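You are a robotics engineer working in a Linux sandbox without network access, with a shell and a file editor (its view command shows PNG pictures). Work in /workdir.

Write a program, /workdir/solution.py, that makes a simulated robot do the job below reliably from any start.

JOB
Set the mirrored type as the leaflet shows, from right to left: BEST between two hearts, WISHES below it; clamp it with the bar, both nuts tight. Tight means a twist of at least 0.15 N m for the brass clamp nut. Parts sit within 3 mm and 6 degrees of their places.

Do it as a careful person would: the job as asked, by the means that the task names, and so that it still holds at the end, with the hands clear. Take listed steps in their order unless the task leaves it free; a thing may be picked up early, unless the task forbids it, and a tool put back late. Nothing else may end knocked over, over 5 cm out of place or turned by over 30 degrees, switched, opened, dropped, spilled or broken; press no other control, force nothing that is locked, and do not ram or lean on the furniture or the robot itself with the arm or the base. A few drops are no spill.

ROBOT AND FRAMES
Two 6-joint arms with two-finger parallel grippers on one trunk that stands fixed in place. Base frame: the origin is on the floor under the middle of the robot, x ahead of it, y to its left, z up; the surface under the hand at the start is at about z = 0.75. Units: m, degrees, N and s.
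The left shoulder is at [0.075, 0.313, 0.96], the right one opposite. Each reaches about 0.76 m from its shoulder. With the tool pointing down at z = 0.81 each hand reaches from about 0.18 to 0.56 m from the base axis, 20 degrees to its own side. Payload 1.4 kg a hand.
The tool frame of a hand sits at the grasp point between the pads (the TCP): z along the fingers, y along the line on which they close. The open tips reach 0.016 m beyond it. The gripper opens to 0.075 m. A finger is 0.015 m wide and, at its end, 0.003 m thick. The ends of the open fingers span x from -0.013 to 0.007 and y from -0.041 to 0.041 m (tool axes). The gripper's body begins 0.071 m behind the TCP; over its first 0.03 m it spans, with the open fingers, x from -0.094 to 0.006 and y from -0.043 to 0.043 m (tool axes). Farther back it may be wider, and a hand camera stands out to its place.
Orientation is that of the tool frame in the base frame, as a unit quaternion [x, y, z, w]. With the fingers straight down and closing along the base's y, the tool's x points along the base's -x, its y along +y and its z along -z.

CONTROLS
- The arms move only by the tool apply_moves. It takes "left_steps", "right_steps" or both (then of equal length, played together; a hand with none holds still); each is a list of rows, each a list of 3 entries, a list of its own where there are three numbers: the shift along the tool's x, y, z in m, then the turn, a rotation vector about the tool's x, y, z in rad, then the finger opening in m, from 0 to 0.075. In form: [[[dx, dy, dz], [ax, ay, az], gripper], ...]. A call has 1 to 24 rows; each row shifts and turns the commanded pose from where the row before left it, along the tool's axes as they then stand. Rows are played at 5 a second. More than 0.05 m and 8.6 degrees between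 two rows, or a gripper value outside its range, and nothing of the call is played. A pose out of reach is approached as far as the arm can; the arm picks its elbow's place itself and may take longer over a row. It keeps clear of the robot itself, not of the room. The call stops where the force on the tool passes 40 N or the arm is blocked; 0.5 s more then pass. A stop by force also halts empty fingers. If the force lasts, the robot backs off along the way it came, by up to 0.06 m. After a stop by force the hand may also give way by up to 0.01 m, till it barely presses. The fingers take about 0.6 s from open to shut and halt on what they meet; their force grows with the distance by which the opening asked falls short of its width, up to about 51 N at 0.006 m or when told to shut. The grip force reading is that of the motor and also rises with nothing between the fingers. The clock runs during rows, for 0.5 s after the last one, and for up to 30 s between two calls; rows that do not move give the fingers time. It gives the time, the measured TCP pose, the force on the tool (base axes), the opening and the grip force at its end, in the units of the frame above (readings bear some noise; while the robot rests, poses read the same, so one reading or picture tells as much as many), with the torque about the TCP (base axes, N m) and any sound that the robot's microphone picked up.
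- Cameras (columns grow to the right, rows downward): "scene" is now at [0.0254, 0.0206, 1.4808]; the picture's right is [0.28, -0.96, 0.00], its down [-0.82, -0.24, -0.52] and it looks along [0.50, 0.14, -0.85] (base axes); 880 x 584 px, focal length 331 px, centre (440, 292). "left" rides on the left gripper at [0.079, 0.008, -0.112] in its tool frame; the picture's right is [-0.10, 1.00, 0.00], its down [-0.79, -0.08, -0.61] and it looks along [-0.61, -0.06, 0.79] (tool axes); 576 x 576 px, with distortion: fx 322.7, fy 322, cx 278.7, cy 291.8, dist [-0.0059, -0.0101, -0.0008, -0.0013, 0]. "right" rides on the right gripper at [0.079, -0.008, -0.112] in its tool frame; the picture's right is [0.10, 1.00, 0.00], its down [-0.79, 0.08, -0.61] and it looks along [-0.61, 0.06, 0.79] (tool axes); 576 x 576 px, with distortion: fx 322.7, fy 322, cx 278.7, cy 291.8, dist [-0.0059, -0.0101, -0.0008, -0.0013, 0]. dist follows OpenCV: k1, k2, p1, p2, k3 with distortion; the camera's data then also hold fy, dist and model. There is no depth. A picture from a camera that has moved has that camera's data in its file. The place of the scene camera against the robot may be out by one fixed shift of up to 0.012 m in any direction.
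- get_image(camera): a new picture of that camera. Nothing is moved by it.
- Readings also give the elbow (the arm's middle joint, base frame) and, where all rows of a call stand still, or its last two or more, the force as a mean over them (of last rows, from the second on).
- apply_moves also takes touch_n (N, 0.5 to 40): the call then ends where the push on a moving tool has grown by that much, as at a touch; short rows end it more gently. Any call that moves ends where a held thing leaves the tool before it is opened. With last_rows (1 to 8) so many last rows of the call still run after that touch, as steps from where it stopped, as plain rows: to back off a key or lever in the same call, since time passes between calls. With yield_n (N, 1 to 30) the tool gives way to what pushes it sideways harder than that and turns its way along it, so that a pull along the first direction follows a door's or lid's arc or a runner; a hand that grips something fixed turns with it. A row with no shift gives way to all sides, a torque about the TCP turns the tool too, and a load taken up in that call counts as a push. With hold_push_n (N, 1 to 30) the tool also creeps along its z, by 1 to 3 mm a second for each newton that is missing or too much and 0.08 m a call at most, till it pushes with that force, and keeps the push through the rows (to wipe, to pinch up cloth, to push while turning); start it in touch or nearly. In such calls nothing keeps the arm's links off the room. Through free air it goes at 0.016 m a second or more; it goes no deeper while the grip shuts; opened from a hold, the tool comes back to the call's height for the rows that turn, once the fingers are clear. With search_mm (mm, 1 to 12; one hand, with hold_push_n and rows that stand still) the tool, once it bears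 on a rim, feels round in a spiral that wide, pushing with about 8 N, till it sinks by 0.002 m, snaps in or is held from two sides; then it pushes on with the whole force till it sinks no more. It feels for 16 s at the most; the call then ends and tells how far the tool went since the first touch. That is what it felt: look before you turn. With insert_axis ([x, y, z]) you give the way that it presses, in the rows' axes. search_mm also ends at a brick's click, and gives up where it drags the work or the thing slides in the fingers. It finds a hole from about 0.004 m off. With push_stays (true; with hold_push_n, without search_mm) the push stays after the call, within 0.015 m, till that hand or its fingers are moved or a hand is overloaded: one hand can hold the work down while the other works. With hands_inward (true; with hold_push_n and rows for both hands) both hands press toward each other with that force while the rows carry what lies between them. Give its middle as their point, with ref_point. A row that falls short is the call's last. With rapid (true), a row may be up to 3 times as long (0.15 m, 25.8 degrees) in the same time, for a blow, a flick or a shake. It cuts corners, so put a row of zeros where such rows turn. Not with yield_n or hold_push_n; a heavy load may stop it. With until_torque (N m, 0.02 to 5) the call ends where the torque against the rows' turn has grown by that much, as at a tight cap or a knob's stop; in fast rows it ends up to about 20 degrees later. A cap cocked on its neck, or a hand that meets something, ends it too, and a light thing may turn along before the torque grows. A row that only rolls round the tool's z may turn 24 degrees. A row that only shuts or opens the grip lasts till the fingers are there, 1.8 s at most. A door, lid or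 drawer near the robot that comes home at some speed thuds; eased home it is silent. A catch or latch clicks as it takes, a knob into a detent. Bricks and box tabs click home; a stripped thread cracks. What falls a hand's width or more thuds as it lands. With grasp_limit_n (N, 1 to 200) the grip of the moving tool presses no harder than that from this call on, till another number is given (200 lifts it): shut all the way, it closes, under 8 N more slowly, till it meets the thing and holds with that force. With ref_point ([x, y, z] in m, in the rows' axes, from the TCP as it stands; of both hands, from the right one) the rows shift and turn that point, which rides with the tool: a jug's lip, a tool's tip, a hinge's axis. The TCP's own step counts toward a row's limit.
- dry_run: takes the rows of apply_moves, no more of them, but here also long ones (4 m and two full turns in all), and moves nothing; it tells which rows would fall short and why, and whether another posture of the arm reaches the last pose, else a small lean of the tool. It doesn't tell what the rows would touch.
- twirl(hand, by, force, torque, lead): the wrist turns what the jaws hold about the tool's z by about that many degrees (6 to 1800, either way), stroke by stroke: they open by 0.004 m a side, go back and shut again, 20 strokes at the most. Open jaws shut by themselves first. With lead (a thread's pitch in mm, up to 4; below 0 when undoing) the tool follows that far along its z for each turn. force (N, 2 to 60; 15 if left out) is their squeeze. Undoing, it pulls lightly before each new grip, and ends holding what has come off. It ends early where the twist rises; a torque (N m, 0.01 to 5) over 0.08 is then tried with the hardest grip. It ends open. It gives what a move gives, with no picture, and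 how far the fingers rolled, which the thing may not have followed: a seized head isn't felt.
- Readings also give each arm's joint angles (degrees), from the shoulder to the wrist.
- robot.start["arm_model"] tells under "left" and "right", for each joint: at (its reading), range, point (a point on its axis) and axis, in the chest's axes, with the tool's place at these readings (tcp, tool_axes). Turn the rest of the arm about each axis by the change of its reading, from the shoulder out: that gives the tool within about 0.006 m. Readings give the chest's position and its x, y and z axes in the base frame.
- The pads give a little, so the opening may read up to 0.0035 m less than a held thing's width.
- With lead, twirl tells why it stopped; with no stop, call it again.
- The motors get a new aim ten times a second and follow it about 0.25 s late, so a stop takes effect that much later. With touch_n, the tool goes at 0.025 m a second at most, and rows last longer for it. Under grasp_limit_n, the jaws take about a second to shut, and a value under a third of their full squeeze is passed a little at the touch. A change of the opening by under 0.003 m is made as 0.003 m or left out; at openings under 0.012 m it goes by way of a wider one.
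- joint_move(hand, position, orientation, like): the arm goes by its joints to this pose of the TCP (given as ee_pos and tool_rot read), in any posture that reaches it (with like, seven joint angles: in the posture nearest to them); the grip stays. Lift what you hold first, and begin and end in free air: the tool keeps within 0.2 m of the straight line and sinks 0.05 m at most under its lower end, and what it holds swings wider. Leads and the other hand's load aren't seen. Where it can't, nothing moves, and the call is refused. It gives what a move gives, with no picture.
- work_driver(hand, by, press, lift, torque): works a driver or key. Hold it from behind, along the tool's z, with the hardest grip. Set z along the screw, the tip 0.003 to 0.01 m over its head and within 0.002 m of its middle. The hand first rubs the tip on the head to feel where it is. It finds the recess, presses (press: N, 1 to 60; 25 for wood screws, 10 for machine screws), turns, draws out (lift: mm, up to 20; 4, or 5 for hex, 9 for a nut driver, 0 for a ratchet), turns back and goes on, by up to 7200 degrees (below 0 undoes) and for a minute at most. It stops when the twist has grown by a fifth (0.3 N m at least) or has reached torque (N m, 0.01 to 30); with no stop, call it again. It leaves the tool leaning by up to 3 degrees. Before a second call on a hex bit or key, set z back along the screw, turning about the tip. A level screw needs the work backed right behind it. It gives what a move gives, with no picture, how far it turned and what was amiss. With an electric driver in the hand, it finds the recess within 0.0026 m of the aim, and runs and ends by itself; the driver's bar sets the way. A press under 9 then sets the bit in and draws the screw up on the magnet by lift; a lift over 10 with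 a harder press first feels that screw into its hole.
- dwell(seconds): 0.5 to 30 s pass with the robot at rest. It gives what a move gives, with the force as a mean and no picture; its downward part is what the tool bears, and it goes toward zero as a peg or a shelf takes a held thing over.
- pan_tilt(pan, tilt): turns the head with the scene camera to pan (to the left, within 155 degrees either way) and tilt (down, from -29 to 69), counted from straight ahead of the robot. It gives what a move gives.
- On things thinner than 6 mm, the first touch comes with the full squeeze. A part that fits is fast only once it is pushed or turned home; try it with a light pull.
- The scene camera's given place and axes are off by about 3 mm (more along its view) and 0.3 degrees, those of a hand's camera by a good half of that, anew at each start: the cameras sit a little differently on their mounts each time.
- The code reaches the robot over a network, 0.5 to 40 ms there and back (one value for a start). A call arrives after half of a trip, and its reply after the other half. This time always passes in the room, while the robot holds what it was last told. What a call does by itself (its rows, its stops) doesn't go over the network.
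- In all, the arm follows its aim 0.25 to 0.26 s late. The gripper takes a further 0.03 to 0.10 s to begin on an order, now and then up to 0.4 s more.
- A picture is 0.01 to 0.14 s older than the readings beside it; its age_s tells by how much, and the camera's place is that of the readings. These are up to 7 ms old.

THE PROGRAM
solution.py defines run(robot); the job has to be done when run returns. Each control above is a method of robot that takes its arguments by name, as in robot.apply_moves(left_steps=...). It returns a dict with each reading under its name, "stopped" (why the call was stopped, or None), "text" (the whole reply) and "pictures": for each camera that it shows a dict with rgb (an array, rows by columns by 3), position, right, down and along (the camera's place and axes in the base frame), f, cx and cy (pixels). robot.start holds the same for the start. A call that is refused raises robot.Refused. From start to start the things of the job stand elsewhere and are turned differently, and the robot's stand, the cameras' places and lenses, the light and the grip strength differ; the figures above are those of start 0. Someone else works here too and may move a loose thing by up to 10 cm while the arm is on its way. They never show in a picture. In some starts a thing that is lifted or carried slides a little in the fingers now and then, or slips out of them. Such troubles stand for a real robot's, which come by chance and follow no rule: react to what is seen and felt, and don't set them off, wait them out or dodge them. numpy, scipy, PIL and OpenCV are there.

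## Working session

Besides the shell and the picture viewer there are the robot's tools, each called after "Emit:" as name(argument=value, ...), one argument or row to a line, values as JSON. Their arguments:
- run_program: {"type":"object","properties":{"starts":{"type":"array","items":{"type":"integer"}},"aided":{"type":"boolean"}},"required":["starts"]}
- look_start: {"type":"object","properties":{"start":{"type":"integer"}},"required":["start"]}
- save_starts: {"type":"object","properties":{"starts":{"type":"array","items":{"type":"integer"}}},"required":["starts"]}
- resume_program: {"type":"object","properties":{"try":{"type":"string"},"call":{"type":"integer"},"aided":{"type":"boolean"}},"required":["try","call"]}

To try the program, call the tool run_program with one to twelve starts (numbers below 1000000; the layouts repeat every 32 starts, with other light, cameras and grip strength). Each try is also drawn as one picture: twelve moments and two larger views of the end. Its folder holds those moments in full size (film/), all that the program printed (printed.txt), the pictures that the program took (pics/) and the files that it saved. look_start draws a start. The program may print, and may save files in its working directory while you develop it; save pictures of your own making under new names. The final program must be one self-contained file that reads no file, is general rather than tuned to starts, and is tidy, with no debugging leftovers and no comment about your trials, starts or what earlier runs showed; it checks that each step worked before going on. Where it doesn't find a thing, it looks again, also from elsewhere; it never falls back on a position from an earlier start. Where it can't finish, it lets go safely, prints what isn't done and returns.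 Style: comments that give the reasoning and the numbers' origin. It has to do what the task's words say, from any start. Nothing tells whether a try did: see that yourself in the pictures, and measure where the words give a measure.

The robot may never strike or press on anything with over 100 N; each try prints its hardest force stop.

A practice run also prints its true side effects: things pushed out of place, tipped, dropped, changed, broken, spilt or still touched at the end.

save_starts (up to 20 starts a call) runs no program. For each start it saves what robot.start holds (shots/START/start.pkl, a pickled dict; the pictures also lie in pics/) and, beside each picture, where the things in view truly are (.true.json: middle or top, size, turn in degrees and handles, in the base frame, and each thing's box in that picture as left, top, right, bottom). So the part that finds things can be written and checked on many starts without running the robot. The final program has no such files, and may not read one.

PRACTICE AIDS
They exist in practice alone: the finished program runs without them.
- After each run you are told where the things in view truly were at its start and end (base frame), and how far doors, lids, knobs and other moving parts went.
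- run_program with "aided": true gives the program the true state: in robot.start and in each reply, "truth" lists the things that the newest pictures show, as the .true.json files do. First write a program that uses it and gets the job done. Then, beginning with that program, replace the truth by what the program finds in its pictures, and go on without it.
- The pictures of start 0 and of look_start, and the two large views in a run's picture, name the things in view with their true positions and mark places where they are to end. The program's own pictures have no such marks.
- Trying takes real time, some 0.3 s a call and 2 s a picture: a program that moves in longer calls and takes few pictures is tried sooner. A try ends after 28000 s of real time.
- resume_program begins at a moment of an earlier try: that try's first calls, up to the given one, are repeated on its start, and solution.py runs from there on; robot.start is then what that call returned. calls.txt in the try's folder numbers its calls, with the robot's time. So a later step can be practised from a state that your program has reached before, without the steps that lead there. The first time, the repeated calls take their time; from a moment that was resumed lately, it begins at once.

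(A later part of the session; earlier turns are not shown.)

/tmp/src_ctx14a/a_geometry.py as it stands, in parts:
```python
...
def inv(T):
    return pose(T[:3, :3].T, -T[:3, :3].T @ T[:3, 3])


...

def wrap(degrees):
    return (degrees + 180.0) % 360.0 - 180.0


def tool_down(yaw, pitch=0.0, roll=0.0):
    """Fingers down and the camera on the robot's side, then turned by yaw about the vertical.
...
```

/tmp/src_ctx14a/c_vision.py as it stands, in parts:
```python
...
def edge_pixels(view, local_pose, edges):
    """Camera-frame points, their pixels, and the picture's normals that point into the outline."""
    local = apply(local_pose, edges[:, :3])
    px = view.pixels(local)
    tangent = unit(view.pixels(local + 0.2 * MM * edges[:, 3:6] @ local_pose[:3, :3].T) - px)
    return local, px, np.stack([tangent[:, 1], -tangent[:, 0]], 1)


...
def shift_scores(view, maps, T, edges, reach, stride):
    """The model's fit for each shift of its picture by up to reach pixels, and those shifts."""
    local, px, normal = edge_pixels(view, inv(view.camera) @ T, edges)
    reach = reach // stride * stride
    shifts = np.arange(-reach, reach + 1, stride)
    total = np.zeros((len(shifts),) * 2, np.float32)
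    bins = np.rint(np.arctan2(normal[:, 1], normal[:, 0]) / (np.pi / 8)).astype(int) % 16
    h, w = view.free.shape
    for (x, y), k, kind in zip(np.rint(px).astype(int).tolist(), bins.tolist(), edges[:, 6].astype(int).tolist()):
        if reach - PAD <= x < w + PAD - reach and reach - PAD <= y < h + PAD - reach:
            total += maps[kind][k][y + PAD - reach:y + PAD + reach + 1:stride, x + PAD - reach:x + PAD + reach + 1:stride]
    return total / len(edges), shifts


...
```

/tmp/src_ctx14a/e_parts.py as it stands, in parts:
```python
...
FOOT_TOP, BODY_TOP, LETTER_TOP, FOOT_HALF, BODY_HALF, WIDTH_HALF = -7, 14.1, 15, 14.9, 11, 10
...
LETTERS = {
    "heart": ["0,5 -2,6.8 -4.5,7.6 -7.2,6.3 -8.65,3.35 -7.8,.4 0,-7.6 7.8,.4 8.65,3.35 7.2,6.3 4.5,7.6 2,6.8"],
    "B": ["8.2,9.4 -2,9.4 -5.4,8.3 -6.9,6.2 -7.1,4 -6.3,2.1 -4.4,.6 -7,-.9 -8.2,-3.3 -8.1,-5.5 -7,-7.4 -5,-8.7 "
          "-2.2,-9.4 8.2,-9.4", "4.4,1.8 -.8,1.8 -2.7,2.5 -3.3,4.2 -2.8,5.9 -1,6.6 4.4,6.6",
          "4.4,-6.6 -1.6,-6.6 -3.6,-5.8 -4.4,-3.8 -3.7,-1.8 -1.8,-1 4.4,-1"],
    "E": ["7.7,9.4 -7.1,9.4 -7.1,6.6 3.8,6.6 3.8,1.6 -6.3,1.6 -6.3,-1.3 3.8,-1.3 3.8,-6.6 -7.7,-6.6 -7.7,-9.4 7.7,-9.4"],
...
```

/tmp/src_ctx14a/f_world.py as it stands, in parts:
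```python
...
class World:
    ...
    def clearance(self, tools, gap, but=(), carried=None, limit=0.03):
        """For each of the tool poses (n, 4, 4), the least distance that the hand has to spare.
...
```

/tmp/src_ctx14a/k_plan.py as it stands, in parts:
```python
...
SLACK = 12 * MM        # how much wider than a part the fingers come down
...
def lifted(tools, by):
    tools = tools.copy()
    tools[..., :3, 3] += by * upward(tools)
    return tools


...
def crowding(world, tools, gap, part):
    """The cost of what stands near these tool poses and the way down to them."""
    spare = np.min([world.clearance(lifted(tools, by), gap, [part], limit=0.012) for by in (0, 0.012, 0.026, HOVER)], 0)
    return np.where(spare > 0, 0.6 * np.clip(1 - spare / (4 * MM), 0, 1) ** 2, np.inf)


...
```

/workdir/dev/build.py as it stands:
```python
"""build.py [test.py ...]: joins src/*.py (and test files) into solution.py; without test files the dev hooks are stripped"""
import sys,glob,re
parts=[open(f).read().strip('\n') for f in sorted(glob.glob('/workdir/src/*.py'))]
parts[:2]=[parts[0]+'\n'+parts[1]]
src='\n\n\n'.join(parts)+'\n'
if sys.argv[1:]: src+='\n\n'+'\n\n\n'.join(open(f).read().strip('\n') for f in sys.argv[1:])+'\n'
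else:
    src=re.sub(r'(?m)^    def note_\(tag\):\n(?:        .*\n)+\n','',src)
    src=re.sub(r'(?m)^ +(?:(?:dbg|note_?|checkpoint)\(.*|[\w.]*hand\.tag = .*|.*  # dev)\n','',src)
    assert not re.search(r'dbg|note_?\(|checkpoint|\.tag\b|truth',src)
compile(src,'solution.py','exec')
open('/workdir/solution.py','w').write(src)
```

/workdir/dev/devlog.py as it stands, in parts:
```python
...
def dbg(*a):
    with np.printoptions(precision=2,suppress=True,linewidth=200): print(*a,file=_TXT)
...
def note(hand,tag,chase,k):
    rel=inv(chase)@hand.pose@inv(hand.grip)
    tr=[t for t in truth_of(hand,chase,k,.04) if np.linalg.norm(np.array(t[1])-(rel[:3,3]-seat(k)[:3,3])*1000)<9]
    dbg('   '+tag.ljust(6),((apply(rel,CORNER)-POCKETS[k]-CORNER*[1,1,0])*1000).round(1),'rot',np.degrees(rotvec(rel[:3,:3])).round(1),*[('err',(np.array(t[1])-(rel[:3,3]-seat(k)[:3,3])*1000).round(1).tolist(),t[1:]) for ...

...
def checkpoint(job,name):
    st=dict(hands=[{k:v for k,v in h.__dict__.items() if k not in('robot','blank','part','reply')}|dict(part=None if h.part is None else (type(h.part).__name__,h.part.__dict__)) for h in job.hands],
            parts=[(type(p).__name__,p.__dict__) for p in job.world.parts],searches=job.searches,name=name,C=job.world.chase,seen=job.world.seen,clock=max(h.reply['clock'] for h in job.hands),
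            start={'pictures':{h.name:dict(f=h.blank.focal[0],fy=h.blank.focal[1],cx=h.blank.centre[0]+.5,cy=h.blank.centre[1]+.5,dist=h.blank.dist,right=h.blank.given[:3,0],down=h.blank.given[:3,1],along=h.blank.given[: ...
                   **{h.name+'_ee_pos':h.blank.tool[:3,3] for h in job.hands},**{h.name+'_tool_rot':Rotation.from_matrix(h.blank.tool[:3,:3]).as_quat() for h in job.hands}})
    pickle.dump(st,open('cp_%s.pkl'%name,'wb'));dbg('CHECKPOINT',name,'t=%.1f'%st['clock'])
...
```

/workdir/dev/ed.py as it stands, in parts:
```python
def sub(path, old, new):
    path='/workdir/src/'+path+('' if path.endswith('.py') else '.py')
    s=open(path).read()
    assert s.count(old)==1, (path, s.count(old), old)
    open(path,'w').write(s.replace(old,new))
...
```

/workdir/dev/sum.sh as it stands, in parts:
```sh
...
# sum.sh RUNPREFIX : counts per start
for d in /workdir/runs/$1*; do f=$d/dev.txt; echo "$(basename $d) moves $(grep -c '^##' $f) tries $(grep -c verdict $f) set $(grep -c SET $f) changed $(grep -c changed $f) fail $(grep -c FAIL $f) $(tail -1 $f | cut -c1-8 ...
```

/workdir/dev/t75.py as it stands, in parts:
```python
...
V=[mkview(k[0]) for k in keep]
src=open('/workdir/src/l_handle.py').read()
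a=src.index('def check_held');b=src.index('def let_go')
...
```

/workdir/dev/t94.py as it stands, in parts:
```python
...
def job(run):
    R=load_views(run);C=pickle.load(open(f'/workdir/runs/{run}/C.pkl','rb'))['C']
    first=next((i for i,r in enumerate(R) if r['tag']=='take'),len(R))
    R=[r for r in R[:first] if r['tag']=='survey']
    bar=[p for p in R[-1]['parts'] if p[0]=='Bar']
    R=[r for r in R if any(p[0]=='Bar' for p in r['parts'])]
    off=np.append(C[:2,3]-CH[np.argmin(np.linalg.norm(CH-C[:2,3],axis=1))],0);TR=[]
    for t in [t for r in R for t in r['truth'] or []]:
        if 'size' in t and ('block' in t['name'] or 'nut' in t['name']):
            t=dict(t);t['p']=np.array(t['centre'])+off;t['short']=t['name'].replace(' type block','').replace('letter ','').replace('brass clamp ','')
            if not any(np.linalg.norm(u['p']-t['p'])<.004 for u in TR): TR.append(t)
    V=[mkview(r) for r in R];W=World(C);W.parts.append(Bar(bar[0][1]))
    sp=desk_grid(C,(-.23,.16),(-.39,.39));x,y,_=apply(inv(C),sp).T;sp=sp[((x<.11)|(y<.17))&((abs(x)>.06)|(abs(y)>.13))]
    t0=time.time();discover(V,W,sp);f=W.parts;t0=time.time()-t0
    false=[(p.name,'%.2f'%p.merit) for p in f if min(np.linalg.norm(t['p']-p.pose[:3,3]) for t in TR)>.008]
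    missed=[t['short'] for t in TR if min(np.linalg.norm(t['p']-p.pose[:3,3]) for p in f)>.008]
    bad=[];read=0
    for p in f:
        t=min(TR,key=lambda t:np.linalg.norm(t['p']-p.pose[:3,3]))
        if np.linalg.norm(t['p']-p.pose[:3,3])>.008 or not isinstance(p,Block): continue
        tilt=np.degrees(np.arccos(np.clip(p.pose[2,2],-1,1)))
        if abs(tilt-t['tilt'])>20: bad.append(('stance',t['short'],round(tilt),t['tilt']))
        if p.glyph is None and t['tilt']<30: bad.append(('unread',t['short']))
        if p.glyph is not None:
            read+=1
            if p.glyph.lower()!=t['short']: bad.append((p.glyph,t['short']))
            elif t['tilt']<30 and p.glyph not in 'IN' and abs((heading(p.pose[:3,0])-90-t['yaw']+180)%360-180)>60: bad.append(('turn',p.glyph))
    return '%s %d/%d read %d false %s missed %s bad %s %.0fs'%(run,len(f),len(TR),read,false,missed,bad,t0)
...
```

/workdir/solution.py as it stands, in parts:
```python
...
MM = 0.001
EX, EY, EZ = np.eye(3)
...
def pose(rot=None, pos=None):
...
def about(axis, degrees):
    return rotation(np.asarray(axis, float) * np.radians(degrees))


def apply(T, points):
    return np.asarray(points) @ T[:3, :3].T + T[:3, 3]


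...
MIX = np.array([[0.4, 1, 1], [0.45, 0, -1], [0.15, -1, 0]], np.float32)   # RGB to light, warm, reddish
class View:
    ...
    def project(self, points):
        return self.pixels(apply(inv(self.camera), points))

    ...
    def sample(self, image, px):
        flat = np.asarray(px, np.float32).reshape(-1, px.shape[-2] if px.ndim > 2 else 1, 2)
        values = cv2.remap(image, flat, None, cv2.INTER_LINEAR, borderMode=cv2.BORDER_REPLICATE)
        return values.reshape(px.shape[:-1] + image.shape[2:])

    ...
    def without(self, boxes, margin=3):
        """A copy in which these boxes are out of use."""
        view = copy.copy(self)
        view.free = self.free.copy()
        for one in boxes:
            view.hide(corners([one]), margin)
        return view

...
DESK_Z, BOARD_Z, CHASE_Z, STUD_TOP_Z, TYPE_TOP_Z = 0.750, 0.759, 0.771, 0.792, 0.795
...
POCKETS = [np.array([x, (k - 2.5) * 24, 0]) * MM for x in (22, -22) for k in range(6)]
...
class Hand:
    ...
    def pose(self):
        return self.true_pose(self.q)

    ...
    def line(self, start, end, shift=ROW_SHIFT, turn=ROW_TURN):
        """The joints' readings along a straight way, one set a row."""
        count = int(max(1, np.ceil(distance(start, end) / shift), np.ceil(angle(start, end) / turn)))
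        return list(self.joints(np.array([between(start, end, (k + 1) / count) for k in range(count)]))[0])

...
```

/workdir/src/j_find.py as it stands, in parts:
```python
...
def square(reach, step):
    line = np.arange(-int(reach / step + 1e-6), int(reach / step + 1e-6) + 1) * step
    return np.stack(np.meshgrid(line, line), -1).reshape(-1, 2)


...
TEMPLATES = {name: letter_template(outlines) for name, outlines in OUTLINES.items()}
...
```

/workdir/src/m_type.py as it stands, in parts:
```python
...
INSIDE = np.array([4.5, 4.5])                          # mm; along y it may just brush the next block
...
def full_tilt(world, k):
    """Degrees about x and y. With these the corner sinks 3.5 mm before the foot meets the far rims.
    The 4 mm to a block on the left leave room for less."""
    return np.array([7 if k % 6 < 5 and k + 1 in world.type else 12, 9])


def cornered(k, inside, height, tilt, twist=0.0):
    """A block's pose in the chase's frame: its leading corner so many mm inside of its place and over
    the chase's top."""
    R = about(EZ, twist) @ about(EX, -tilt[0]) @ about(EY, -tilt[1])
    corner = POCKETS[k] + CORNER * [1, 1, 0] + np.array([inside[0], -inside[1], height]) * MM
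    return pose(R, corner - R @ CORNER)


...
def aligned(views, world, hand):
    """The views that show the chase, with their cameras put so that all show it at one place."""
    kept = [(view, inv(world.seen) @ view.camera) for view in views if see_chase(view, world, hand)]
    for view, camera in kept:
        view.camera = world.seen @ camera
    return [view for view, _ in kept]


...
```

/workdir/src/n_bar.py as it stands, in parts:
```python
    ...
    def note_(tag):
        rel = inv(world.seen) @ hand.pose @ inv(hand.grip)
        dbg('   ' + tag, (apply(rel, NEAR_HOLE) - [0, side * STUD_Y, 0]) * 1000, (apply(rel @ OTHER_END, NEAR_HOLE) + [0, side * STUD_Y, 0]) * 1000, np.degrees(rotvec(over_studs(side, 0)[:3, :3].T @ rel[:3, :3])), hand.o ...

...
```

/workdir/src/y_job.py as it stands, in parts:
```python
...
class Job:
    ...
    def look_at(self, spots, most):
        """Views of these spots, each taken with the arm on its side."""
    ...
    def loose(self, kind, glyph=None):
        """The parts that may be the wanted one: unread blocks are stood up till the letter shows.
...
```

```bash
cd /workdir && sed -i 's/discover(V,W,sp);f=W.parts;/discover(V,W,sp);f=W.parts[1:];/' dev/t94.py && sed -i 's/grep -c changed/grep -c anew/' dev/sum.sh && python3 - <<'E'
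import sys;sys.path.insert(0,'dev')
from ed import *
sub('a_geometry.py','''def wrap(degrees):
    return (degrees + 180.0) % 360.0 - 180.0


''','')
sub('c_vision.py',"    local, px, normal = edge_pixels(view, inv(view.camera) @ T, edges)\n    reach","    _, px, normal = edge_pixels(view, inv(view.camera) @ T, edges)\n    reach")
E
python3 dev/build.py; awk 'length>125{print FILENAME": "FNR": "length}' solution.py | wc -l; grep -v "dbg(" src/*.py | awk 'length>130+18' | cut -c1-220; grep -n "wrap(" dev/devlog.py dev/x_main.py dev/show.py
```

```text
30
src/j_find.py:    return cv2.resize(cv2.matchTemplate(face, TEMPLATES[glyph], cv2.TM_CCOEFF_NORMED), None, fx=4, fy=4, interpolation=cv2.INTER_CUBIC)
src/j_find.py:            matches += trust * np.array([[letter_match(image, name).max() for name in names] for image in (face, face[::-1, ::-1].copy())])
src/j_find.py:    light = np.log(view.sample(view.smooth[..., 1], view.project(apply(T, spokes + (square(4.2 * MM, 0.7 * MM) @ [EX, EY])[:, None, None]))))
src/k_plan.py:        self.costs += [0.12 * rank ** 1.5 + 0.02 * abs(aside) + 0.3 * (abs(aside) > 6) + 0.03 * abs(tip) for (rank, _), aside, tip in variants]
src/k_plan.py:            stances = [(np.eye(3), 0.0)] + [(about(axis, sign * tilt), 0.3) for axis, tilt in ((EX, 90), (EY, 100.4)) for sign in (1, -1)]
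src/m_type.py:    poses = np.array([resting(Block, home[:3, :3] @ about(EZ, turn) @ about(EX, roll) @ about(EY, pitch), home[:3, 3], home[2, 3] - 15 * MM)
src/n_bar.py:    poses = np.array([T @ pose(about(EZ, turn), [aside * MM, 0, 0]) for T in starts for turn in (-2, -1, 0, 1, 2) for aside in range(-14, 15, 2)])
```

```bash
cd /workdir && awk 'length>125{print FNR": "$0}' solution.py
```

```text
202: FINGER = np.array([[-62, -90, 25], [-50, -90, 24], [-36, -70, 18], [-22, -45, 12], [-12, -34, 7], [0, -21, 5], [17, -4, 2.5]])
522: OUTLINES = {name: [np.array([[float(up), -float(right), LETTER_TOP] for right, up in (p.split(",") for p in text.split())]) * MM
532:     return np.column_stack([c * radius * MM, s * radius * MM, flat + z * MM, np.sign(z) * -s, np.sign(z) * c, flat, flat + kind])
703:         self.lines = [apply(chase, np.linspace(a, b, 30)) for outline in outlines for a, b in zip(outline, np.roll(outline, 1, 0))]
729:         return np.select([on_type, within(EZ, CHASE_HALF), within(0.03 * EX, (0.095, 0.33))], [TYPE_TOP_Z, CHASE_Z, BOARD_Z], DESK_Z)
1077:     return apply(chase, [[x, y, 0.0] for x in np.arange(xs[0], xs[1] + 1e-6, step) for y in np.arange(ys[0], ys[1] + 1e-6, step)])
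1139:         far = cv2.distanceTransform((~(view.edges & (np.abs((direction - k + 4) % 8 - 4) < 1.1))).astype(np.uint8), cv2.DIST_L2, 3)
1194:     return cv2.resize(cv2.matchTemplate(face, TEMPLATES[glyph], cv2.TM_CCOEFF_NORMED), None, fx=4, fy=4, interpolation=cv2.INTER_CUBIC)
1207:             matches += trust * np.array([[letter_match(image, name).max() for name in names] for image in (face, face[::-1, ::-1].copy())])
1218:     light = np.log(view.sample(view.smooth[..., 1], view.project(apply(T, spokes + (square(4.2 * MM, 0.7 * MM) @ [EX, EY])[:, None, None]))))
1320:     return [view for share, away, view in sorted(seen, key=lambda s: s[1] / (s[0] + 0.01) ** 2) if share > 0.6 and away < 0.42][:most]
1336:     return np.median([np.percentile(np.log(view.sample(view.smooth, view.project(inner))) @ MIX[:, 1], 60) for view in views])
1391:             busy = np.array([view.sample(clutter(view, world, world.parts), px) * view.focal[0] for view, px in zip(views, pixels)])
1455:         self.costs += [0.12 * rank ** 1.5 + 0.02 * abs(aside) + 0.3 * (abs(aside) > 6) + 0.03 * abs(tip) for (rank, _), aside, tip in variants]
1514:             stances = [(np.eye(3), 0.0)] + [(about(axis, sign * tilt), 0.3) for axis, tilt in ((EX, 90), (EY, 100.4)) for sign in (1, -1)]
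1579:         lying, releases = (np.array([resting(part, T[:3, :3] @ square_on.T, spot, DESK_Z) for T, spot in zip(ends, places[p, :3, 3])])
1711:         hand.grip, hand.felt = hand.grip @ pose(pos=-sight * np.clip(over / max(-hand.pose[2, :3] @ sight, 0.4), -5, 8) * MM), True
1738:         costs[near] += np.min([0.3 * height + crowding(world, lifted(tools[near], height * MM), hand.width + SLACK, hand.part)
1800:         tilted, open_to = world.chase @ cornered(k, INSIDE, -5, full_tilt(world, k)) @ turn @ grips.tools, np.isfinite(besides)
1801:         besides[open_to] += 0.3 * np.maximum(0, -world.clearance(tilted[open_to], 2 * BODY_HALF * MM, [part], limit=0.007) / MM)
1804:                        + 0.5 * np.array([strain(hand, tilted, 64) for hand in hands]) + 1.2 * obliqueness(hands[0], tilted) ** 6)
1830:         fits.append(fit_pose([view], edges, shifted(world.seen, shift), loose((3, 3, 1.5), 0.4), (6, 4, 3, 2, 2), world.seen))
1876:     poses = np.array([resting(Block, home[:3, :3] @ about(EZ, turn) @ about(EX, roll) @ about(EY, pitch), home[:3, 3], home[2, 3] - 15 * MM)
1949:         hand.play(hand.line(hand.aim, here) + hand.line(here, clear, 0.003) + hand.line(clear, shifted(clear, 0.03 * EZ), 0.008))
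1992:     views = [view.without([one for part in world.parts for one in part.boxes if one[0][2, 3] > starts[0][2, 3]]) for view in views]
1996:     poses = np.array([T @ pose(about(EZ, turn), [aside * MM, 0, 0]) for T in starts for turn in (-2, -1, 0, 1, 2) for aside in range(-14, 15, 2)])
2062:         hand.play([pressing(push, height, 8, aside) for push, height in ((0, 22), (0, 20), (0.5, 18), (1, 17), (2, 16), (2, 16))])
2069:             hand.play([pressing(4, BAR_SEAT, tilt, aside, twist) for tilt, twist in ((-1, 1.5), (-1, -1.5), (-1, 0), (0, 0), (0, 0))])
2146:         hand.play([pressing(push, NUT_START + height, 0, aside) for height, push in ((1, 0), (-1, 0), (-2, 1), (-3, 2), (-3, 2.5))])
2484:         views = aligned(self.look_at(apply(world.chase, POCKETS)[list(world.type)], 4), world, self.busy) if world.type else []
```

```bash
cd /workdir && python3 - <<'E'
import sys;sys.path.insert(0,'dev')
from ed import *
sub('b_shapes.py',"[-12, -34, 7], [0, -21, 5]","[-12, -34, 7],\n                   [0, -21, 5]")
sub('e_parts.py','''OUTLINES = {name: [np.array([[float(up), -float(right), LETTER_TOP] for right, up in (p.split(",") for p in text.split())]) * MM
                   for text in texts] for name, texts in LETTERS.items()}''','''OUTLINES = {name: [np.array([[float(up), -float(right), LETTER_TOP]
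                             for right, up in (point.split(",") for point in text.split())]) * MM for text in texts]
            for name, texts in LETTERS.items()}''')
sub('e_parts.py',"flat + z * MM, np.sign(z) * -s,","flat + z * MM,\n                            np.sign(z) * -s,")
sub('f_world.py',"30)) for outline in outlines for a, b","30))\n                      for outline in outlines for a, b")
sub('f_world.py',"(0.095, 0.33))], [TYPE_TOP_Z","(0.095, 0.33))],\n                         [TYPE_TOP_Z")
sub('i_survey.py',"step) for y in np.arange(ys[0]","step)\n                         for y in np.arange(ys[0]")
sub('j_find.py',"        far = cv2.distanceTransform((~(view.edges & (np.abs((direction - k + 4) % 8 - 4) < 1.1))).astype(np.uint8), cv2.DIST_L2, 3)","        like = view.edges & (np.abs((direction - k + 4) % 8 - 4) < 1.1)\n        far = cv2.distanceTransform((~like).astype(np.uint8), cv2.DIST_L2, 3)")
sub('j_find.py',"    return cv2.resize(cv2.matchTemplate(face, TEMPLATES[glyph], cv2.TM_CCOEFF_NORMED), None,","    match = cv2.matchTemplate(face, TEMPLATES[glyph], cv2.TM_CCOEFF_NORMED)\n    return cv2.resize(match, None,")
sub('j_find.py',"for name in names] for image in","for name in names]\n                                         for image in")
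sub('j_find.py',"    light = np.log(view.sample(view.smooth[..., 1], view.project(apply(T, spokes + (square(4.2 * MM, 0.7 * MM) @ [EX, EY])[:, None, None]))))","    spokes = spokes + (square(4.2 * MM, 0.7 * MM) @ [EX, EY])[:, None, None]\n    light = np.log(view.sample(view.smooth[..., 1], view.project(apply(T, spokes))))")
sub('j_find.py',"    return [view for share, away, view in sorted(seen, key=lambda s: s[1] / (s[0] + 0.01) ** 2) if share","    seen.sort(key=lambda s: s[1] / (s[0] + 0.01) ** 2)\n    return [view for share, away, view in seen if share")
sub('j_find.py',"@ MIX[:, 1], 60) for view in views])","@ MIX[:, 1], 60)\n                      for view in views])")
sub('j_find.py',"* view.focal[0] for view, px in","* view.focal[0]\n                             for view, px in")
sub('k_plan.py',"0.03 * abs(tip) for (rank, _)","0.03 * abs(tip)\n                       for (rank, _)")
sub('k_plan.py',"[(about(axis, sign * tilt), 0.3) for axis","[(about(axis, sign * tilt), 0.3)\n                                            for axis")
sub('k_plan.py',"spot, DESK_Z) for T, spot in zip(ends","spot, DESK_Z)\n                                     for T, spot in zip(ends")
sub('l_handle.py',"        hand.grip, hand.felt = hand.grip @ pose(pos=-sight * np.clip(over / max(-hand.pose[2, :3] @ sight, 0.4), -5, 8) * MM), True","        slide = np.clip(over / max(-hand.pose[2, :3] @ sight, 0.4), -5, 8) * MM\n        hand.grip, hand.felt = hand.grip @ pose(pos=-slide * sight), True")
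sub('l_handle.py','''        costs[near] += np.min([0.3 * height + crowding(world, lifted(tools[near], height * MM), hand.width + SLACK, hand.part)
                               for height in (3, 8, 14)], 0)''','''        costs[near] += np.min([0.3 * up + crowding(world, lifted(tools[near], up * MM), hand.width + SLACK, hand.part)
                               for up in (3, 8, 14)], 0)''')
sub('m_type.py','''        tilted, open_to = world.chase @ cornered(k, INSIDE, -5, full_tilt(world, k)) @ turn @ grips.tools, np.isfinite(besides)
        besides[open_to] += 0.3 * np.maximum(0, -world.clearance(tilted[open_to], 2 * BODY_HALF * MM, [part], limit=0.007) / MM)
''','''        tilted = world.chase @ cornered(k, INSIDE, -5, full_tilt(world, k)) @ turn @ grips.tools
        open_to = np.isfinite(besides)
        spare = world.clearance(tilted[open_to], 2 * BODY_HALF * MM, [part], limit=0.007) / MM
        besides[open_to] += 0.3 * np.maximum(0, -spare)
''')
sub('m_type.py',"for hand in hands]) + 1.2 * obliq","for hand in hands])\n                       + 1.2 * obliq")
sub('m_type.py',"loose((3, 3, 1.5), 0.4), (6, 4","loose((3, 3, 1.5), 0.4),\n                             (6, 4")
sub('m_type.py',"@ about(EY, pitch), home[:3, 3]","@ about(EY, pitch),\n                              home[:3, 3]")
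sub('m_type.py',"clear, 0.003) + hand.line(clear,","clear, 0.003)\n                  + hand.line(clear,")
sub('n_bar.py',"    views = [view.without([one for part in world.parts for one in part.boxes if one[0][2, 3] > starts[0][2, 3]]) for view in views]","    higher = [one for part in world.parts for one in part.boxes if one[0][2, 3] > starts[0][2, 3]]\n    views = [view.without(higher) for view in views]")
sub('n_bar.py',"[aside * MM, 0, 0]) for T in starts","[aside * MM, 0, 0])\n                      for T in starts")
sub('n_bar.py',"height, 8, aside) for push, height in","height, 8, aside)\n                   for push, height in")
sub('n_bar.py',"aside, twist) for tilt, twist in","aside, twist)\n                       for tilt, twist in")
sub('o_nuts.py',"height, 0, aside) for height, push in","height, 0, aside)\n                   for height, push in")
sub('y_job.py',"        views = aligned(self.look_at(apply(world.chase, POCKETS)[list(world.type)], 4), world, self.busy) if world.type else []\n","        if not world.type:\n            return True\n        views = aligned(self.look_at(apply(world.chase, POCKETS)[list(world.type)], 4), world, self.busy)\n")
E
python3 dev/build.py && python3 dev/lint.py && awk 'length>125{print FNR": "$0}' solution.py; sed -n '/^class Missing/,$p' solution.py | sed -n 85,175p
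```

```text
undefined set()
unused {'run', '_'} set()
long [] 2624
    def search_bar(self):
        """The head's camera shows roughly where it is, and a hand's camera how it lies."""
        bars = []
        for pan, tilt in HEAD_AIMS:
            self.use(None)
            self.robot.pan_tilt(pan=pan, tilt=tilt)
            overview = View(self.robot.get_image(camera="scene")["pictures"]["scene"])
            ends = spot_bar(overview, self.world)
            # Each end may lie on the desk, on the board, on the rests or on the type.
            options = [[overview.on_plane(end, CHASE_Z + z * MM) for z in (0, -17, -8, 28)] for end in ends]
            bars.append(fit_bar(self.look_at(np.linspace(options[0][0], options[1][0], 9), 4), self.world,
                                [bar_between(a, b) for a, b in itertools.product(*options)]))
            if bars[-1].merit > 0.6:      # the board's edge alone can give up to 0.58
                break
        if not self.enter_bar(max(bars, key=lambda bar: bar.merit)):
            raise Failure("the bar was not found")

    def enter_bar(self, bar):
        """Takes a bar that has been fitted into the world, if the views bear it out. It is home with both holes
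        on the studs; an end that has stayed on a stud's tip lies 19 mm too high."""
        holes = apply(inv(self.world.chase) @ bar.pose, [NEAR_HOLE, apply(OTHER_END, NEAR_HOLE)]) / MM
        bar.home = holes[:, 2].max() < BAR_SEAT + 8 and np.abs(np.abs(holes[:, :2]) - [0, STUD_Y / MM]).max() < 5
        if bar.merit > (0.4 if bar.home else 0.5):      # between the rows, half of it is hidden
            bar.pose = self.world.chase @ over_studs(1, BAR_SEAT) if bar.home else bar.pose
            self.world.parts.append(bar)
        return self.world.bar is bar

    def recover(self, failure):
        """Frees the busy hand and finds out where the part in question is now."""
        hand, lost, where, self.unsure = self.busy, None, None, True
        over_chase = hand is not None and self.world.floor(hand.pose[:3, 3]) > BOARD_Z
        if isinstance(failure, Lost):
            lost, where = failure.part, failure.part.pose[:3, 3]
            self.world.parts.remove(lost)
            self.world.doubts.append(lost.pose)
        if hand is not None:
            if hand.part is not None and not hand.holding:
                lost, where, hand.part = hand.part, hand.pose[:3, 3], None
            if hand.part is None and hand.gap == 0:
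                hand.play([max(hand.opening, 0.02) + SLACK])
            if hand.pose[2, 3] < CHASE_Z + 0.06:
                hand.go(lifted(hand.aim, HOVER), shift=0.015)
            if hand.part is not None:
                put_down(set_aside(hand, self.world), self.world)
        bar = self.world.bar
        if bar is not None and not bar.home and self.world.on_chase(bar):
            self.world.parts.remove(bar)
        if self.world.bar is None:      # first, as it may hide some of the type
            self.search_bar()
            over_chase |= self.world.on_chase(self.world.bar)
        if over_chase:      # blocks may have been pushed out of their pockets, or something may lie there
            self.proofread()
            self.search(apply(self.world.chase, POCKETS), 4)
        if lost is not None and not isinstance(lost, Bar):
            self.search_near(where)

    def attempt(self, step, moves, failures=8):
        """Repeats a step till it reports that it is done, or has had so many moves or failures."""
        for _ in range(moves):
            try:
                if step():
                    return
            except Changed as changed:
                print(f"Planning anew: {changed}.")
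            except Failure as failure:
                failures -= 1
                if failures < 0 or isinstance(failure, Missing):
                    raise
                for _ in range(3):
                    print(f"Trying again: {failure}.")
                    try:
                        self.recover(failure)
                        break
                    except Failure as again:
                        failure = again
        raise Failure("it took too many moves")

    def bring(self, parts, homing, direct=True):
        """Makes the best next move with one of these parts. Returns the hand if it now holds the part
        ready to go home, or None after a stopover."""
        if self.world.bar in parts:      # it can be taken by either end
            bar = self.world.bar
            costs = homing(bar)
            bar.pose = min(bar.pose, bar.pose @ OTHER_END, key=lambda T: (
                (grip_costs(self.hands, self.world, bar, T) + np.minimum(costs, 9)).min()))
        moves = [(plan(self.hands, self.world, part, homing(part), direct), part) for part in parts]
        move, part = min(moves, key=lambda m: m[0].cost + 10 * max(0.0, 0.65 - m[1].merit))
        if not np.isfinite(move.cost):
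            raise Lost(part, "is out of reach")
        self.use(move.hand)
        take(move, self.world, part)
```

```bash
cd /workdir && python3 - <<'E'
import sys;sys.path.insert(0,'dev')
from ed import *
sub('y_job.py','''            if hand.part is not None and not hand.holding:
''','''            if hand.part in self.world.parts:      # it was about to be let go
                hand.part = None
            if hand.part is not None and not hand.holding:
''')
E
ls runs | awk -F_start '$1>="032"{print $2%32}' | sort -n | uniq -c | awk '{printf "%s:%s ",$2,$1}'; echo; df -h /workdir | tail -1; python3 dev/build.py && cp solution.py /tmp/final_ctx14.py && python3 dev/build.py dev/devlog.py dev/x_main.py
```

```text
1:1 2:2 3:2 4:3 8:1 9:2 10:3 16:1 18:6 19:6 20:1 21:1 22:4 23:1 24:3 25:1 26:1 27:1 28:1 29:1 30:1 31:2 
/dev/vda        252G  4.8G   77G   6% /
```

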